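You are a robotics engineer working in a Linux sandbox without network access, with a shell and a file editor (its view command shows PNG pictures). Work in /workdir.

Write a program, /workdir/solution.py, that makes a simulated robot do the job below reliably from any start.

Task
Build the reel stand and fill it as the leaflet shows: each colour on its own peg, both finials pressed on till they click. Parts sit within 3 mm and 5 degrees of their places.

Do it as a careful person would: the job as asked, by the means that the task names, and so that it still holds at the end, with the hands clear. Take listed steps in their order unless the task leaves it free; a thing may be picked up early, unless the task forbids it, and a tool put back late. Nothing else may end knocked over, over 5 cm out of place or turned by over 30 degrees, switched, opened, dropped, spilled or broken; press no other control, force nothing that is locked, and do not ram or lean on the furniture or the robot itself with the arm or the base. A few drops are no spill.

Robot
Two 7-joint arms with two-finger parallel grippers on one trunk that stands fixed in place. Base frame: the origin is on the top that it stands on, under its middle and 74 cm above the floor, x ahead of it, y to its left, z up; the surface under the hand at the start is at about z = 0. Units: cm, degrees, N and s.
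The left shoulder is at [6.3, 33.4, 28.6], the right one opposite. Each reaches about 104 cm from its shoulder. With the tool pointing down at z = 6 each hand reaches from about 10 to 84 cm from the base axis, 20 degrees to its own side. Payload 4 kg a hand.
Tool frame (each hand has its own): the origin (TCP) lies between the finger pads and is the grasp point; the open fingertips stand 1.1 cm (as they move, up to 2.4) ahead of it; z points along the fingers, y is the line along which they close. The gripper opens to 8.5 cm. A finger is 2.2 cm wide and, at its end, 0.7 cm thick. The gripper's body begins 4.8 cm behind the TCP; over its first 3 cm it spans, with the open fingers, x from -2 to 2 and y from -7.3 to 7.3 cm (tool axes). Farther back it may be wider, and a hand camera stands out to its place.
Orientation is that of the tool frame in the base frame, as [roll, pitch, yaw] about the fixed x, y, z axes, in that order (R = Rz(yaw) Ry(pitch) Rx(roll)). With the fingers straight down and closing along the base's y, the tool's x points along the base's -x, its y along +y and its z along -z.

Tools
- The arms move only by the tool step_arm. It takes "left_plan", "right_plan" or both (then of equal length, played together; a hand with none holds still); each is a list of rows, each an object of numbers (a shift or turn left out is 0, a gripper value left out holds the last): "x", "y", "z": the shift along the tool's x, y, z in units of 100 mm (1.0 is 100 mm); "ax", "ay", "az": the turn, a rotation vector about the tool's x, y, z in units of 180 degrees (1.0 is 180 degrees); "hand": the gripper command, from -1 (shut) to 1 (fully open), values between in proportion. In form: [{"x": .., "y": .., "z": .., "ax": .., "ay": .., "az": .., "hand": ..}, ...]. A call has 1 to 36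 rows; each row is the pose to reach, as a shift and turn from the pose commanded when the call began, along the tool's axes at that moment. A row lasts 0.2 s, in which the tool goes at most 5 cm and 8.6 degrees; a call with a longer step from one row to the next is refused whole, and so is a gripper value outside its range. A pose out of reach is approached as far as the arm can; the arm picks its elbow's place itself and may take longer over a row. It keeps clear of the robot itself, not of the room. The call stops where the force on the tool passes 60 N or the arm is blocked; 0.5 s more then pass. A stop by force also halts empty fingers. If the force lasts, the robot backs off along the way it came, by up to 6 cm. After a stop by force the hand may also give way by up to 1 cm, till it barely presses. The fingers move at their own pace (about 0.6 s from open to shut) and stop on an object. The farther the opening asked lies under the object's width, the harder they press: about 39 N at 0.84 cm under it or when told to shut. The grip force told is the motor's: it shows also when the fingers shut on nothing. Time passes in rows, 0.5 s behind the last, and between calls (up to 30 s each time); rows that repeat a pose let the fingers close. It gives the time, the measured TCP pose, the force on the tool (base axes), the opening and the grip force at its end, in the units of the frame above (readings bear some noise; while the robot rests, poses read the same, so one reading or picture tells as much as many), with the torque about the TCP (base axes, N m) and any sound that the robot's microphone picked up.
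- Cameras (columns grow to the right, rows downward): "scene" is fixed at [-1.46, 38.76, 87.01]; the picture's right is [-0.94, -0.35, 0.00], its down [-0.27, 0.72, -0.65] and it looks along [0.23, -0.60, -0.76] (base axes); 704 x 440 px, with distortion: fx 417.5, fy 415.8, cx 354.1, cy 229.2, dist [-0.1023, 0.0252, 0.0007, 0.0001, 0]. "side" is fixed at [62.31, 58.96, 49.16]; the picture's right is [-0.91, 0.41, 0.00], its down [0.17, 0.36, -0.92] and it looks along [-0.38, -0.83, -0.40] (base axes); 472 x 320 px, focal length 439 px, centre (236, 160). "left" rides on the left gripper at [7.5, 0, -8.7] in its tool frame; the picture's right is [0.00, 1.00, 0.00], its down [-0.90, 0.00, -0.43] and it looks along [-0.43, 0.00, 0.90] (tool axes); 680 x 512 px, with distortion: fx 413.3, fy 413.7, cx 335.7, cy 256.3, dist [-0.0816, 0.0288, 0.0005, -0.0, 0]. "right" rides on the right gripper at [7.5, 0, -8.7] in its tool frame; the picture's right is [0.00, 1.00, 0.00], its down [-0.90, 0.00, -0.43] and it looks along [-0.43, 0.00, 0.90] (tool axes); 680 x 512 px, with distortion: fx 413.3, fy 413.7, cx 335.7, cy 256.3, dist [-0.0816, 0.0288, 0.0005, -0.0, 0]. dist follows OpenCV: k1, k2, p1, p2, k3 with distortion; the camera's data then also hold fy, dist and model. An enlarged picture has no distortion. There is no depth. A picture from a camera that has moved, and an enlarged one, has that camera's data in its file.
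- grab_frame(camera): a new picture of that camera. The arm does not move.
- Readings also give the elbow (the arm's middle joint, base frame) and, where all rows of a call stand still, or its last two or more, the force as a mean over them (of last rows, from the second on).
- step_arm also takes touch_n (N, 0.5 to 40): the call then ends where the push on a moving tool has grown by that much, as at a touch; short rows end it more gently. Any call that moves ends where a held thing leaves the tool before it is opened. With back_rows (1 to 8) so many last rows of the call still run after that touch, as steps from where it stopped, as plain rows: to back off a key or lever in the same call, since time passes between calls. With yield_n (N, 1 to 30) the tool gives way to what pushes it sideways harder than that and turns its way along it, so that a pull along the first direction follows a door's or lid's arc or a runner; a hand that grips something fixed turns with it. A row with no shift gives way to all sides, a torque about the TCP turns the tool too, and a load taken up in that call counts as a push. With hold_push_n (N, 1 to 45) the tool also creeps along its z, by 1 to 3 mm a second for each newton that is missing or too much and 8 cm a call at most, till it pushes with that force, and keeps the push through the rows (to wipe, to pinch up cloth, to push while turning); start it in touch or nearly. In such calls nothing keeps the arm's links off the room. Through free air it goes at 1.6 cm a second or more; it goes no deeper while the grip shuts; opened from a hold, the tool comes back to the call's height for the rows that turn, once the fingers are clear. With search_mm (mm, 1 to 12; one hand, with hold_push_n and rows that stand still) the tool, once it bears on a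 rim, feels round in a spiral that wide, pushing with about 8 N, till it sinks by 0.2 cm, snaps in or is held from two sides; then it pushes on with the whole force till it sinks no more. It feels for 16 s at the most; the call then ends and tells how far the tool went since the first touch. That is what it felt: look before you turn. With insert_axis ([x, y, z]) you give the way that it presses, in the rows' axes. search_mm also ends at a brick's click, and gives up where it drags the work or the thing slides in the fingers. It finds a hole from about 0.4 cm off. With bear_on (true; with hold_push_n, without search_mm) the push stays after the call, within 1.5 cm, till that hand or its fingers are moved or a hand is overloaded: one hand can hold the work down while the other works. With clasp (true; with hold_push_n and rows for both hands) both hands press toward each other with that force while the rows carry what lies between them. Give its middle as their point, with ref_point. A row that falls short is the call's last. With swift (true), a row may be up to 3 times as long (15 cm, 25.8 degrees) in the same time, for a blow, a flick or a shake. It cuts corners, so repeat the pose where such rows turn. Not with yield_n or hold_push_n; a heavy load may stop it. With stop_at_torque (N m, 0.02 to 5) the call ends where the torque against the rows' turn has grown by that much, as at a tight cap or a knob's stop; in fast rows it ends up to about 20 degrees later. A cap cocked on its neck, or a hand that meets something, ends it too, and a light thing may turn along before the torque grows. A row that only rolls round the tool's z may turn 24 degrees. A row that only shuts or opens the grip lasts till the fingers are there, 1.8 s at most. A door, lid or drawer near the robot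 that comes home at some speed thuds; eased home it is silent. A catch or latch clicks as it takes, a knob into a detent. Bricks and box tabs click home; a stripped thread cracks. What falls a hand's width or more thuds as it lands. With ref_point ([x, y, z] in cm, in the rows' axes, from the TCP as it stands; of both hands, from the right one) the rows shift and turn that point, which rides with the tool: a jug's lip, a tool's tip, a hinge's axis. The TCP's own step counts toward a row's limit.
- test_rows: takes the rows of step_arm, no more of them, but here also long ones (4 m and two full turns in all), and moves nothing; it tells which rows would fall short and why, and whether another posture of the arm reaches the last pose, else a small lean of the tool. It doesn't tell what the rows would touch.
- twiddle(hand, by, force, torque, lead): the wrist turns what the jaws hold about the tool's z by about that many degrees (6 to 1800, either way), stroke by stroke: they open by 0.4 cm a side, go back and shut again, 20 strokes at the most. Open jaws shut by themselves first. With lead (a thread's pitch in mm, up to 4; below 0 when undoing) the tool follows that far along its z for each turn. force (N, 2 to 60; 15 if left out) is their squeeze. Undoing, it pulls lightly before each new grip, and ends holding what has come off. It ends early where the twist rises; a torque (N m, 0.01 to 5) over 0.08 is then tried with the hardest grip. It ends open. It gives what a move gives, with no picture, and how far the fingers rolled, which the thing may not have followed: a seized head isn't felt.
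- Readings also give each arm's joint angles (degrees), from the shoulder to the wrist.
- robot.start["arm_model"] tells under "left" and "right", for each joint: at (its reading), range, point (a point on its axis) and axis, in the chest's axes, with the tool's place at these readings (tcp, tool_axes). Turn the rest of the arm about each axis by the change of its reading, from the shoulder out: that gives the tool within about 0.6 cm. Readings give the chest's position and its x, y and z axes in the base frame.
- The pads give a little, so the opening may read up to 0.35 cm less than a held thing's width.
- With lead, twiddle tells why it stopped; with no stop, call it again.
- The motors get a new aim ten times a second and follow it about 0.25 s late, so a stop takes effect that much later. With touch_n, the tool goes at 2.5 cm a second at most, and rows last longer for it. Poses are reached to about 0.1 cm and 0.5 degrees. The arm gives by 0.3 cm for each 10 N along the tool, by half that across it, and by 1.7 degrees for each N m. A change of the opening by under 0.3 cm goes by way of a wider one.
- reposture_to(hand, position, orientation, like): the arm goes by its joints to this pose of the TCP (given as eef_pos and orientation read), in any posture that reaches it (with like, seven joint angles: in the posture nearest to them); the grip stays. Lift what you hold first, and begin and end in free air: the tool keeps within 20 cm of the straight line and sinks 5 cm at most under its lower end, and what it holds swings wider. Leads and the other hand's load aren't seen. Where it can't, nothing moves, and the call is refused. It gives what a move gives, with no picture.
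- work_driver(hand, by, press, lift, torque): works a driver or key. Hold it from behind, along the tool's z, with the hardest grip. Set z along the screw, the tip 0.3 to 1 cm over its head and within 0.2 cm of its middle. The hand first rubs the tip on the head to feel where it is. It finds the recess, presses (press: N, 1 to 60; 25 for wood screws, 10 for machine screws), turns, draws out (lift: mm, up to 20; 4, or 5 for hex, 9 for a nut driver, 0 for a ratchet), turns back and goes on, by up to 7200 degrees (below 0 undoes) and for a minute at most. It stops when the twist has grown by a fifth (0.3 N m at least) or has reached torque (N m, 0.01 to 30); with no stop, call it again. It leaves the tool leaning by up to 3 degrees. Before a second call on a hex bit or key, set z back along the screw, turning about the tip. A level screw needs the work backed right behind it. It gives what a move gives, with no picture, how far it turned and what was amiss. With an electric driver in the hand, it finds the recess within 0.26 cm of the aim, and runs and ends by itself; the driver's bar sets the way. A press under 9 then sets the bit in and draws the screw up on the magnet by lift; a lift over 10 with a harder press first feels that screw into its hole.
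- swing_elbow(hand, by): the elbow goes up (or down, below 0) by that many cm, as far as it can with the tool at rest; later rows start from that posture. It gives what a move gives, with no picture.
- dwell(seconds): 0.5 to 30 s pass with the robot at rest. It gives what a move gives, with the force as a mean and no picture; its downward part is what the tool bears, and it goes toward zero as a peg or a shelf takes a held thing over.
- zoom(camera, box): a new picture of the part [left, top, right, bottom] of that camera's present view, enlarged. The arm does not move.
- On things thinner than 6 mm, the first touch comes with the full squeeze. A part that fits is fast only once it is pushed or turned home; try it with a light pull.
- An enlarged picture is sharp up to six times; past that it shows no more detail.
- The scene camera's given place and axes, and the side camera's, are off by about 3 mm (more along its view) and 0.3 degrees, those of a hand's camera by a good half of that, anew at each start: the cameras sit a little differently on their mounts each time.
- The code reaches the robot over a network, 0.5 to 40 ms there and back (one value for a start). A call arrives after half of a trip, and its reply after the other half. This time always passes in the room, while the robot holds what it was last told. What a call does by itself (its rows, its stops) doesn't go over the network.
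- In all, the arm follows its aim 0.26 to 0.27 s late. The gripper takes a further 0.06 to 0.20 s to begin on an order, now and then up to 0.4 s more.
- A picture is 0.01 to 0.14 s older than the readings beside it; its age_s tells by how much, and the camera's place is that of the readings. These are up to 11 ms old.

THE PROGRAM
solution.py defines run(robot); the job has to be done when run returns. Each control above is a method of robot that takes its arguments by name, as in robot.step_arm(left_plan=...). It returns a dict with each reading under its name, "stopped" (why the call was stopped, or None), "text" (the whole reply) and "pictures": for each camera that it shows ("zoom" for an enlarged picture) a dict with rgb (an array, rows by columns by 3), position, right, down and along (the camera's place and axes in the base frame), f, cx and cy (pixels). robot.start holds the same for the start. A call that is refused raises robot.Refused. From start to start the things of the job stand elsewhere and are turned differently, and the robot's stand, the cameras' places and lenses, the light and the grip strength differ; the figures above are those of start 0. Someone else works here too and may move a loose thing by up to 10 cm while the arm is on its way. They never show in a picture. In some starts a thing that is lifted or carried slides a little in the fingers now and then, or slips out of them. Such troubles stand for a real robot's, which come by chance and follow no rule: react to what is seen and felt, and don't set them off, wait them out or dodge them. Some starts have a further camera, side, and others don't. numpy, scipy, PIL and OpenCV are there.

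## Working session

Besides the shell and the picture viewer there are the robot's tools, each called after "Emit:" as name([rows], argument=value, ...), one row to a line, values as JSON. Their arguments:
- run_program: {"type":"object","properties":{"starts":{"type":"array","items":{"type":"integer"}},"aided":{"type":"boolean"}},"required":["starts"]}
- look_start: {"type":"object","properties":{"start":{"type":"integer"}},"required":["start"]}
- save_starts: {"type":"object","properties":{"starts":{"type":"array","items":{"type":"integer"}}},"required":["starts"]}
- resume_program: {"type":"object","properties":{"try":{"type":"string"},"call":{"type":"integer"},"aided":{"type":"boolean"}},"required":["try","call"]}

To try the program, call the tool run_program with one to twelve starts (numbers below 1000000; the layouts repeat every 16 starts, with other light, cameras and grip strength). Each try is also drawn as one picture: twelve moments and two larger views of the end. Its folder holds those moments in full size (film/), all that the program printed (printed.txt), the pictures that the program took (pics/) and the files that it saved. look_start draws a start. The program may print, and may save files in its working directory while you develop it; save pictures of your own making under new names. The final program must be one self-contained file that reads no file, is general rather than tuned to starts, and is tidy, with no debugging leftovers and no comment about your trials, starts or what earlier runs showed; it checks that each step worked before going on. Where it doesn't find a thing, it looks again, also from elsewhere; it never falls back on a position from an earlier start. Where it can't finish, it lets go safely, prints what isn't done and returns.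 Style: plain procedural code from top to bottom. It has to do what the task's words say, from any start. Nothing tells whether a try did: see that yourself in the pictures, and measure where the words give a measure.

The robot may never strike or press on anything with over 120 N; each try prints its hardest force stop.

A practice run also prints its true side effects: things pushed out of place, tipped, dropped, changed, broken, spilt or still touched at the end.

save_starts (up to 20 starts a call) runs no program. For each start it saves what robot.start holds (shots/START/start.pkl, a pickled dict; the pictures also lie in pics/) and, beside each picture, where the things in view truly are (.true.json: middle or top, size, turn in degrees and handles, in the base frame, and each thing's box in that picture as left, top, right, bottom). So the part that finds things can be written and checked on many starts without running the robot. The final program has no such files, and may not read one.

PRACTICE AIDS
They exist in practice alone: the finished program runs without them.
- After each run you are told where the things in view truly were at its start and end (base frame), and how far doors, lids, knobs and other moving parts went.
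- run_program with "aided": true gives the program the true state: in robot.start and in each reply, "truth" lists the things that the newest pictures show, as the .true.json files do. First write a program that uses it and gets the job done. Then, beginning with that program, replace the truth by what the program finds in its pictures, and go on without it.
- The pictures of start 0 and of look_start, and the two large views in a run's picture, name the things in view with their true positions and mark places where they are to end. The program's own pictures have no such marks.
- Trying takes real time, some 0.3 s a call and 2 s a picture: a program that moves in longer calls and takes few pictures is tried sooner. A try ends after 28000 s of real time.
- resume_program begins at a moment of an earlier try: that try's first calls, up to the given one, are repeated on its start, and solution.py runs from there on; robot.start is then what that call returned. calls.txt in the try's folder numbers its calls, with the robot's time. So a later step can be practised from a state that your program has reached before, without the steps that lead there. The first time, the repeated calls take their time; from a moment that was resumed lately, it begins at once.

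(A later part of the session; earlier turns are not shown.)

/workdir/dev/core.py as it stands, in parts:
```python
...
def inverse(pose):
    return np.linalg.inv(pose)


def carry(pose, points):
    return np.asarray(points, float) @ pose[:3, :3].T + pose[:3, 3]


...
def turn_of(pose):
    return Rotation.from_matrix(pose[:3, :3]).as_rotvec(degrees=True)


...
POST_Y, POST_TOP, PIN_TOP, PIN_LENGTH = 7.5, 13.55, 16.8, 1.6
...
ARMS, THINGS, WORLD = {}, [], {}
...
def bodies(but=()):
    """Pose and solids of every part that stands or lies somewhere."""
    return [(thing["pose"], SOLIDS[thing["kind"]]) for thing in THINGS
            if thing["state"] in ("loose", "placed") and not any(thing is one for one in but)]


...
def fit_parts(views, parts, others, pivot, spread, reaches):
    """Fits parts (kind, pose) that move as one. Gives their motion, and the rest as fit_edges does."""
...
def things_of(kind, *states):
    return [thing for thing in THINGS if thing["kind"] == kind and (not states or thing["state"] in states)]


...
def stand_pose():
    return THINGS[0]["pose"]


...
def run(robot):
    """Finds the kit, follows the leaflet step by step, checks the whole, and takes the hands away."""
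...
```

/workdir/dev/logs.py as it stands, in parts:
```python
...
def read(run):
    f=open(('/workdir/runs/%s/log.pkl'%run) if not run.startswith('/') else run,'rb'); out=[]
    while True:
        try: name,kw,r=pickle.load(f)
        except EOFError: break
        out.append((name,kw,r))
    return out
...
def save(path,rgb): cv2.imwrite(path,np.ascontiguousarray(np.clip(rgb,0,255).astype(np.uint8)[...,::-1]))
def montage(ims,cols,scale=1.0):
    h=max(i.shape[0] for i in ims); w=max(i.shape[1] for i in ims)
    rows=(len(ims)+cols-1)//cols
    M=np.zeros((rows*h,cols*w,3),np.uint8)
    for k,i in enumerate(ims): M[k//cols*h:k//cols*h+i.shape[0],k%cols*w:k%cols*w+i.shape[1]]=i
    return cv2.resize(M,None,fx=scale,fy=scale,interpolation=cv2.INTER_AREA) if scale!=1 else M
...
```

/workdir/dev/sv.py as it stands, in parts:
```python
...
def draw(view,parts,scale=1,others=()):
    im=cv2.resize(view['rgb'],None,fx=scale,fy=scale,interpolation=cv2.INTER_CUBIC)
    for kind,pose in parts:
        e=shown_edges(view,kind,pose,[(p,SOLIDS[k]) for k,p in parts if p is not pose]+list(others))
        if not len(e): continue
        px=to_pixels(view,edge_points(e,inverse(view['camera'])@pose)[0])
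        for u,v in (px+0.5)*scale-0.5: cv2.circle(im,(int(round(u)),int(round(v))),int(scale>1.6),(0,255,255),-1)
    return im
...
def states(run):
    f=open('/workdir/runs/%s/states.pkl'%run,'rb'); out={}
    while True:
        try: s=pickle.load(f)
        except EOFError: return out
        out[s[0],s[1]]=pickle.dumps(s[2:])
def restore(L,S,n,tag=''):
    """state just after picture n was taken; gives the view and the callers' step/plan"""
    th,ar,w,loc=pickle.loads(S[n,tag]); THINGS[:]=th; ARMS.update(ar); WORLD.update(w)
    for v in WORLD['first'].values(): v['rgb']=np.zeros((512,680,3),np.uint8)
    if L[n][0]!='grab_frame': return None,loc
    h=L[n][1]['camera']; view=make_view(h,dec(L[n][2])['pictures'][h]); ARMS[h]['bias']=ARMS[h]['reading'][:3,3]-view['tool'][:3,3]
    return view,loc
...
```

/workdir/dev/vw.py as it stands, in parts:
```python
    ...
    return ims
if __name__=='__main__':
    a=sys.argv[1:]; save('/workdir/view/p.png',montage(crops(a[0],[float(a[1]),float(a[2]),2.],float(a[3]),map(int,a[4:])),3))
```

View /workdir/view/p.png

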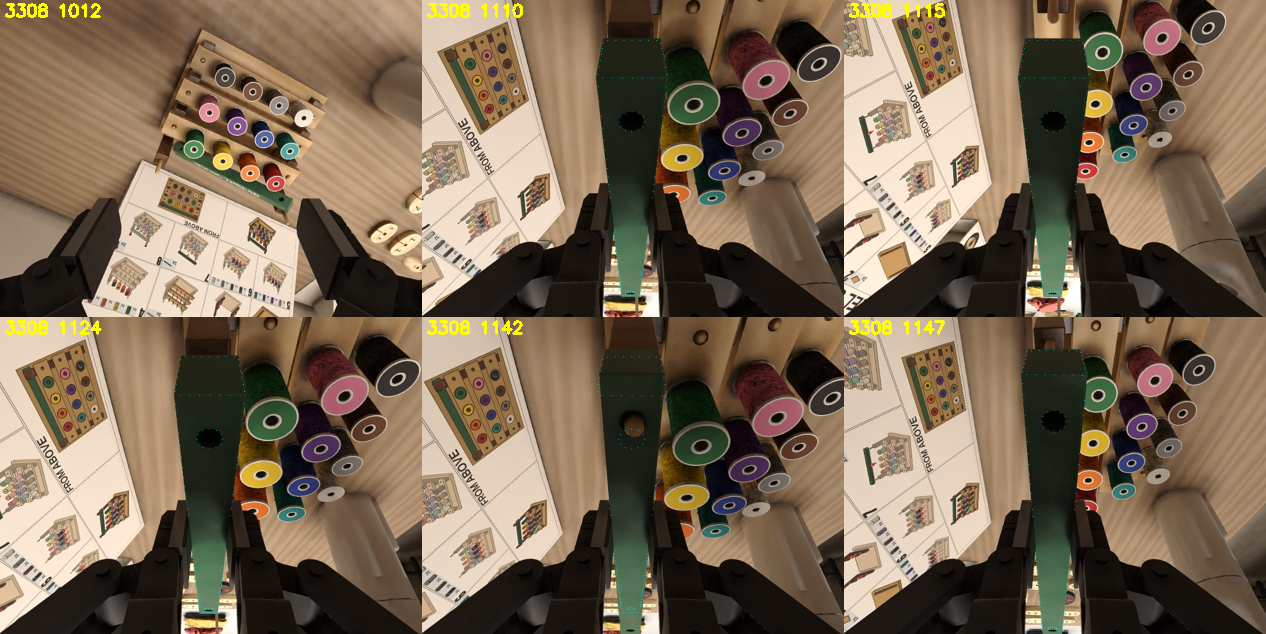

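```bash
cd /workdir/dev; python3 tr.py 024_start3308 1086 1147 | cut -c1-200 | grep -v "# way"; cat > t82.py <<'EOF'
from vw import *
def standpic(run,ns,sc=1.0):
    L,S=read(run),states(run); ims=[]; keys=sorted(k[0] for k in S if not k[1])
    for n in ns:
        n=min(keys,key=lambda k:abs(k-n)); v,_=restore(L,S,n); th=ARMS[v['hand']]['holds']
        nxt=[k for k in sorted(S) if k>(n,'')]
        if nxt: THINGS[:]=pickle.loads(S[nxt[0]])[0]
        im=draw(v,[(t['kind'],t['pose']) for t in THINGS if t['state']=='placed' and t['kind']!='reel'],2); im=cv2.resize(im,None,fx=sc/2,fy=sc/2,interpolation=cv2.INTER_AREA)
        cv2.putText(im,'%s %d'%(run[-4:],n),(4,16),0,.55,(255,255,0),2); ims.append(im)
    return ims
if __name__=='__main__': save('/workdir/view/p.png',montage(standpic(sys.argv[1],map(int,sys.argv[2:])),2))
EOF
python3 t82.py 024_start3308 1101 1147 1202 1410
```

```text
1086 t1655 settle/settle l p[40.33 -4.43 11.93] F[-0.3 0.7 0.6] w4.22 g0 
1089 t1657 take l p[40.29 -4.59 11.93] F[0.6 0.0 0.4] w4.22 g0 
1090 t1661 glide l p[40.27 -4.69 3.26] F[0.3 -0.3 -0.3] w4.22 g0 
1091 t1662 settle/settle l p[40.28 -4.66 2.95] F[-0.2 0.0 1.0] w4.22 g0 
1092 t1664 set_opening l p[40.27 -4.67 3.03] F[-0.2 -0.5 -0.9] w1.81 g33 
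1094 # gripped bar 0.74 53
1095 t1666 glide l p[40.37 -4.69 7.98] F[0.4 0.7 -0.3] w1.81 g33 
1096 t1667 travel l p[40.36 -4.67 7.94] F[-0.2 -0.1 -0.6] w1.81 g33 
1097 t1668 settle/settle l p[42.67 -5.76 15.41] F[0.1 0.0 -0.6] w1.81 g33 
1098 t1670 settle/settle l p[37.67 0.72 22.93] F[-0.2 0.6 -0.3] w1.81 g33 
1099 t1671 settle/settle l p[32.79 6.17 26.64] F[1.7 -0.4 -0.3] w1.81 g33 
1101 # load [-0. -0. -0. -0. 0. -0.] 0.76 False 0.76 116 0
1101 # stand [-0.01 -0.01 0.07] 0.00 [0.02 0.01 0.02 0.03] 0.88 170
1102 t1674 glide l p[32.82 6.23 22.07] F[-0.2 0.4 -0.1] w1.81 g32 
1103 t1675 settle/settle l p[32.79 6.23 21.63] F[-0.3 -0.6 -1.0] w1.81 g33 
1105 # load [-0. -0. -0. -0. 0. -0.] 0.78 False 0.78 116 0
1105 # stand [-0.01 -0.08 0.03] 0.05 [0.01 0.01 0.01 0.07] 0.92 104
1106 t1678 settle/settle l p[32.73 6.09 21.07] F[-0.7 0.3 0.2] w1.81 g33 
1107 t1678 settle/settle l p[32.76 6.1 20.81] F[0.1 0.5 1.3] w1.81 g33 
1108 t1680 glide l p[32.74 6.06 20.81] F[-0.2 0.5 0.5] w1.81 g32 ["TOUCH"]
1110 # load [-0. -0. -0. -0. 0. -0.] 0.73 False 0.73 116 0
1110 # left 3.07 3.11 False
1111 t1683 glide l p[32.76 6.16 26.74] F[0.3 -0.1 -0.8] w1.81 g33 
1112 t1684 travel l p[32.76 6.16 26.72] F[-0.1 -0.4 -1.4] w1.81 g33 
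1113 t1685 settle/settle l p[32.76 6.16 26.71] F[0.9 -0.6 -0.7] w1.81 g32 
1115 # load [0.05 -0. -0.04 -0.05 0.6 -0.02] 0.68 True 0.74 116 0
1115 # stand [0.03 0.09 0.02] -0.04 [0.01 0.01 0.02 0.03] 0.88 169
1116 t1688 glide l p[32.81 6.29 22.05] F[-0.5 0.8 -1.8] w1.81 g33 
1117 t1689 settle/settle l p[32.81 6.28 21.71] F[-1.3 -0.2 0.5] w1.81 g33 
1119 # load [-0.03 -0. -0.02 0.13 -0.42 -0.06] 0.73 True 0.78 116 0
1119 # stand [0. -0.06 -0.] -0.08 [0.01 0.01 0.01 0.06] 0.89 97
1120 t1691 settle/settle l p[32.82 6.09 21.16] F[-0.3 -0.2 -1.2] w1.81 g33 
1121 t1692 settle/settle l p[32.8 6.1 20.81] F[-0.4 -0.7 -1.0] w1.81 g33 
1122 t1693 glide l p[32.79 6.1 20.81] F[-0.4 0.5 0.9] w1.81 g33 ["TOUCH"]
1124 # load [0. 0. 0. 0. 0. 0.] 0.76 False 0.76 115 0
1124 # left 3.09 3.13 False
1125 t1697 glide l p[32.79 6.14 26.77] F[-1.3 0.1 -0.3] w1.81 g33 
1126 t1698 travel l p[32.79 6.14 26.73] F[-0.2 0.1 -0.5] w1.81 g33 
1127 t1699 settle/settle l p[32.78 6.15 26.69] F[-0.6 0.0 -0.4] w1.81 g33 
1129 # load [0.03 0. 0.02 -0.04 0.43 0.02] 0.70 True 0.73 115 0
1129 # stand [-0.02 0.03 -0.02] 0.08 [0.01 0.01 0.02 0.03] 0.88 167
1130 t1702 glide l p[32.87 6.2 22.14] F[-0.3 -0.3 0.1] w1.81 g33 
1131 t1703 settle/settle l p[32.79 6.24 21.6] F[0.7 -0.2 -0.6] w1.81 g33 
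1133 # load [-0.03 -0. -0.01 0.08 -0.41 -0.04] 0.73 True 0.78 116 0
1133 # stand [0.02 -0.07 0.01] -0.07 [0.01 0.01 0.01 0.06] 0.93 100
1134 t1705 settle/settle l p[32.75 6.14 21.08] F[-0.4 -0.9 -0.7] w1.81 g33 
1135 t1706 settle/settle l p[32.8 6.13 20.81] F[-0.7 0.5 1.6] w1.81 g32 
1136 t1707 glide l p[32.8 6.11 20.81] F[-0.5 0.3 0.4] w1.81 g33 ["TOUCH"]
1138 # load [0. 0. -0. 0. -0. 0.] 0.74 False 0.74 115 0
1138 # left 3.09 3.09 False
1139 t1728 feel_for_hole l p[32.99 6.13 18.99] F[-4.2 -2.3 6.7] w1.81 g33 ['the left tool went since the first touch: [0.11 -0.04 -0.43]']
1140 t1729 glide l p[32.84 5.93 18.95] F[-1.7 -2.0 2.0] w1.81 g33 ["TOUCH"]
1142 # load [0.11 0.01 -0.02 0.11 -6.66 0.06] 0.15 True 0.67 115 0
1142 # left 0.45 3.10 False
1143 t1734 glide l p[32.94 6.1 27.51] F[0.2 0.2 -1.1] w1.81 g33 
1144 t1735 travel l p[32.94 6.1 27.47] F[-0.5 -0.2 -1.1] w1.81 g33 
1145 t1736 settle/settle l p[32.85 6.35 26.83] F[0.2 0.8 -0.8] w1.81 g33 
1147 # load [-0. -0. -0. -0. -0. -0.] 0.74 False 0.74 112 0
1147 # stand [0.09 0.17 0.15] 0.54 [0.01 0.01 0.02 0.04] 0.52 229
1147 # carrier [0.01 0.03] 0.08 0.67 54
```

View /workdir/view/p.png

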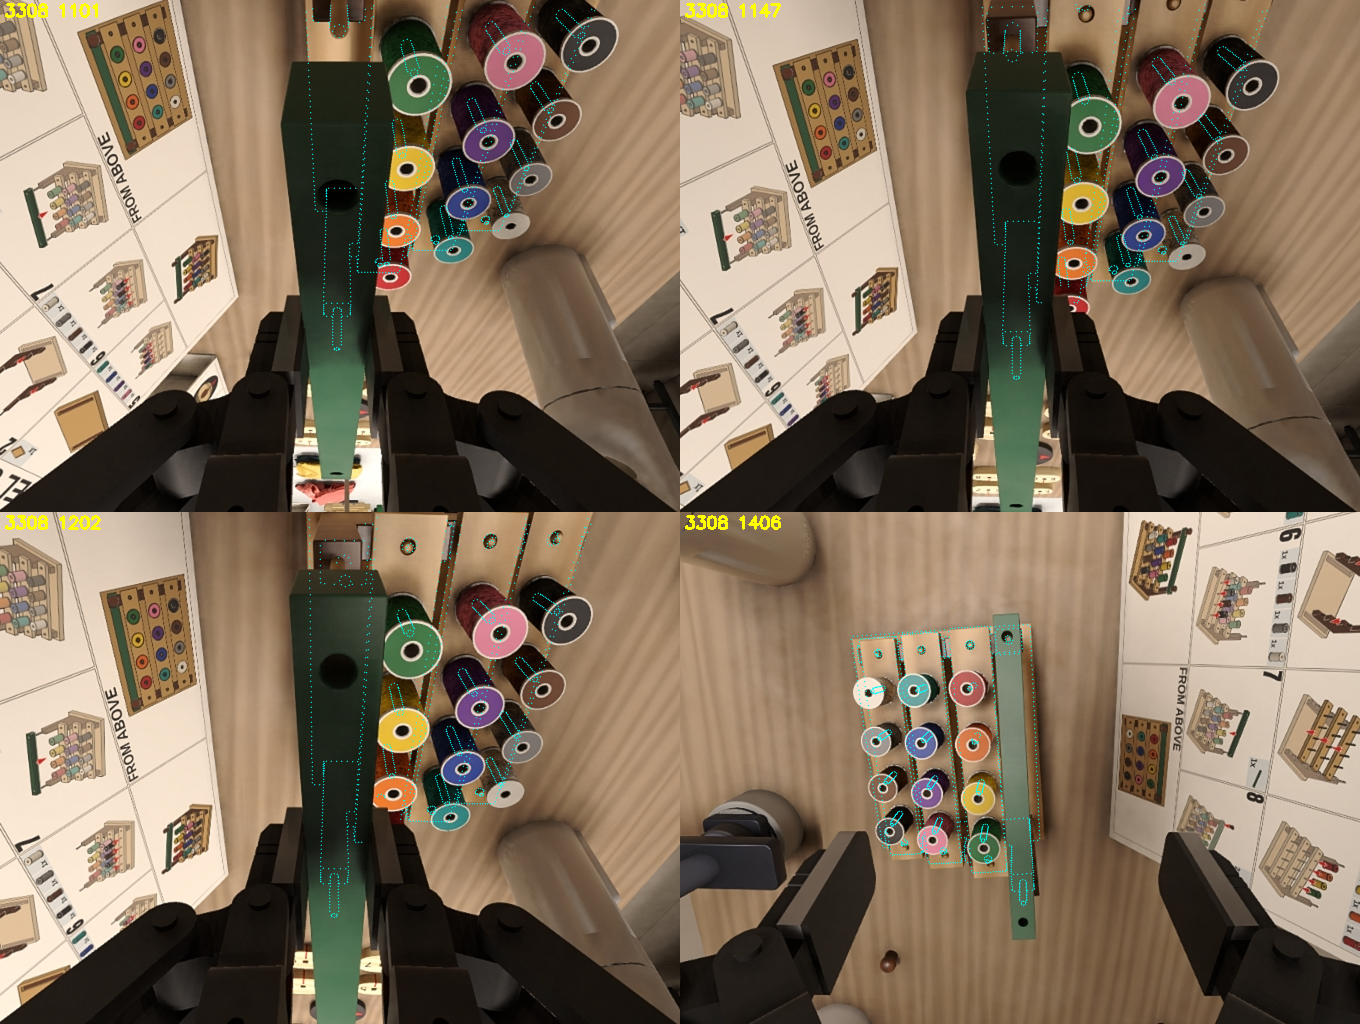

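```bash
cd /workdir/dev; python3 st.py -a $(ls ../runs | grep -E "^(016|017|018|019|021|022|024)") | grep -E "^==| (bar|rai|che) [lr][0-9]+:" | awk '/^==/{r=$2;next} {n=gsub(/ </," <"); k=$3; if(n>0){tot[k]++; if(n>1){bad[k]++; print r, substr($0,1,230)}}} END{for(k in tot) print k, tot[k], bad[k]}' | grep -v 3308; cat > t83.py <<'EOF'
from vw import *
run='024_start3308'
L,S=read(run),states(run); K=[n for n,t in sorted(S) if not t and n<=1012][-3:]
views=[restore(L,S,n)[0] for n in K]; v,loc=restore(L,S,1105)
for vs in [views]+[[w] for w in views]:
  out=[]
  for t in THINGS[:1]+things_of('cheek'):
    m,d,sh,c=fit_parts(vs,[(t['kind'],t['pose'])],bodies([t]),t['pose'],(.2,.2,0.1,0.5*(t['kind']=='cheek'),0.5*(t['kind']=='cheek'),.5),(.3,.15,.08))
    out.append(m@t['pose'])
  print([(carry(inverse(out[0])@p,[0,POST_Y,PIN_TOP]).round(2)) for p in out[1:]], turn_of(inverse(stand_pose())@out[0]))
print([(carry(inverse(stand_pose())@t['pose'],[0,POST_Y,PIN_TOP]).round(2)) for t in things_of('cheek')])
ims=[]
for n in (1094,1105,1110,1142):
  v,loc=restore(L,S,n); th=things_of('bar')[0]
  nxt=[k for k in sorted(S) if k>(n,'')]; th=[t for t in pickle.loads(S[nxt[0]])[0] if t['kind']=='bar'][0]
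  im=draw(v,[('bar',v['tool']@th['in_hand'])],5); ims.append(im[5*432:5*512,5*298:5*378]); print(th['in_hand'].round(3)[:3].tolist())
save('/workdir/view/p.png',montage(ims,4))
EOF
python3 t83.py
```

```text
016_start115 844 top bar r5: L0.44>0.64(0.32,4)@863 st0.33/546@863 L0.34>0.64(0.11,3)@867 L0.48>0.69(0.08,2)@872 <2.53 3.20> L0.66>0.71(0.18,0)@881 L0.67>0.72(0.21,0)@886 <3.00 3.08> L0.61>0.67(0.81,1)@891 L0.39>0.78(0.39,2)@895 st0.40/493@895
016_start115 955 top bar r1: L0.45>0.70(1.04,2)@974 L0.69>0.78(0.49,1)@978 L0.73>0.87(0.20,1)@987 <1.77 1.88> L0.44>0.83(0.11,3)@990 <0.95 1.89> L0.71>0.75(0.30,1)@995 st0.59/275@999 <1.81 2.15> L0.49>0.74(0.10,3)@1007 <0.69 2.41> L0.46>0.66(0
016_start117 96 left che r1: st0.14/98@121 o <0.68 0.99> L0.73>0.77(0.19,2)@155 L0.71>0.78(0.20,1)@159 <0.09 0.09> S0.08/0.93/216
017_start121 93 left che r0: L0.38>0.73(0.19,5)@125 <0.26 0.45> <0.14 0.39> S0.61/0.96/215 o o o f:che0.79
017_start122 163 bottom rai l0: L0.45>0.78(0.16,4)@197 L0.45>0.72(0.35,2)@206 <0.13 0.61> <-0.01 0.08> S0.00/0.85/276
rai 138 1
che 96 2
bar 50 8
[array([-10.6 ,   7.51,  17.88]), array([10.53,  7.51, 17.94])] [0.   0.   0.06]
[array([-10.65,   7.54,  17.81]), array([10.58,  7.53, 17.78])] [0.   0.   0.08]
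[array([-10.56,   7.51,  17.84]), array([10.55,  7.52, 17.98])] [0.   0.   0.06]
[array([-10.76,   7.63,  17.6 ]), array([10.52,  7.48, 17.8 ])] [0.   0.   0.04]
[array([-10.52,   7.49,  17.8 ]), array([10.5,  7.5, 17.8])]
[[0.913, 0.0, -0.408, -3.503], [-0.001, -1.0, -0.002, 0.019], [-0.408, 0.002, -0.913, 5.105]]
[[0.913, 0.0, -0.408, -3.503], [-0.001, -1.0, -0.002, 0.019], [-0.408, 0.002, -0.913, 5.105]]
[[0.913, 0.0, -0.408, -3.503], [-0.001, -1.0, -0.002, 0.018], [-0.408, 0.002, -0.913, 5.105]]
[[0.953, -0.0, -0.303, -3.762], [0.0, -1.0, 0.002, 0.008], [-0.303, -0.002, -0.953, 4.624]]
```

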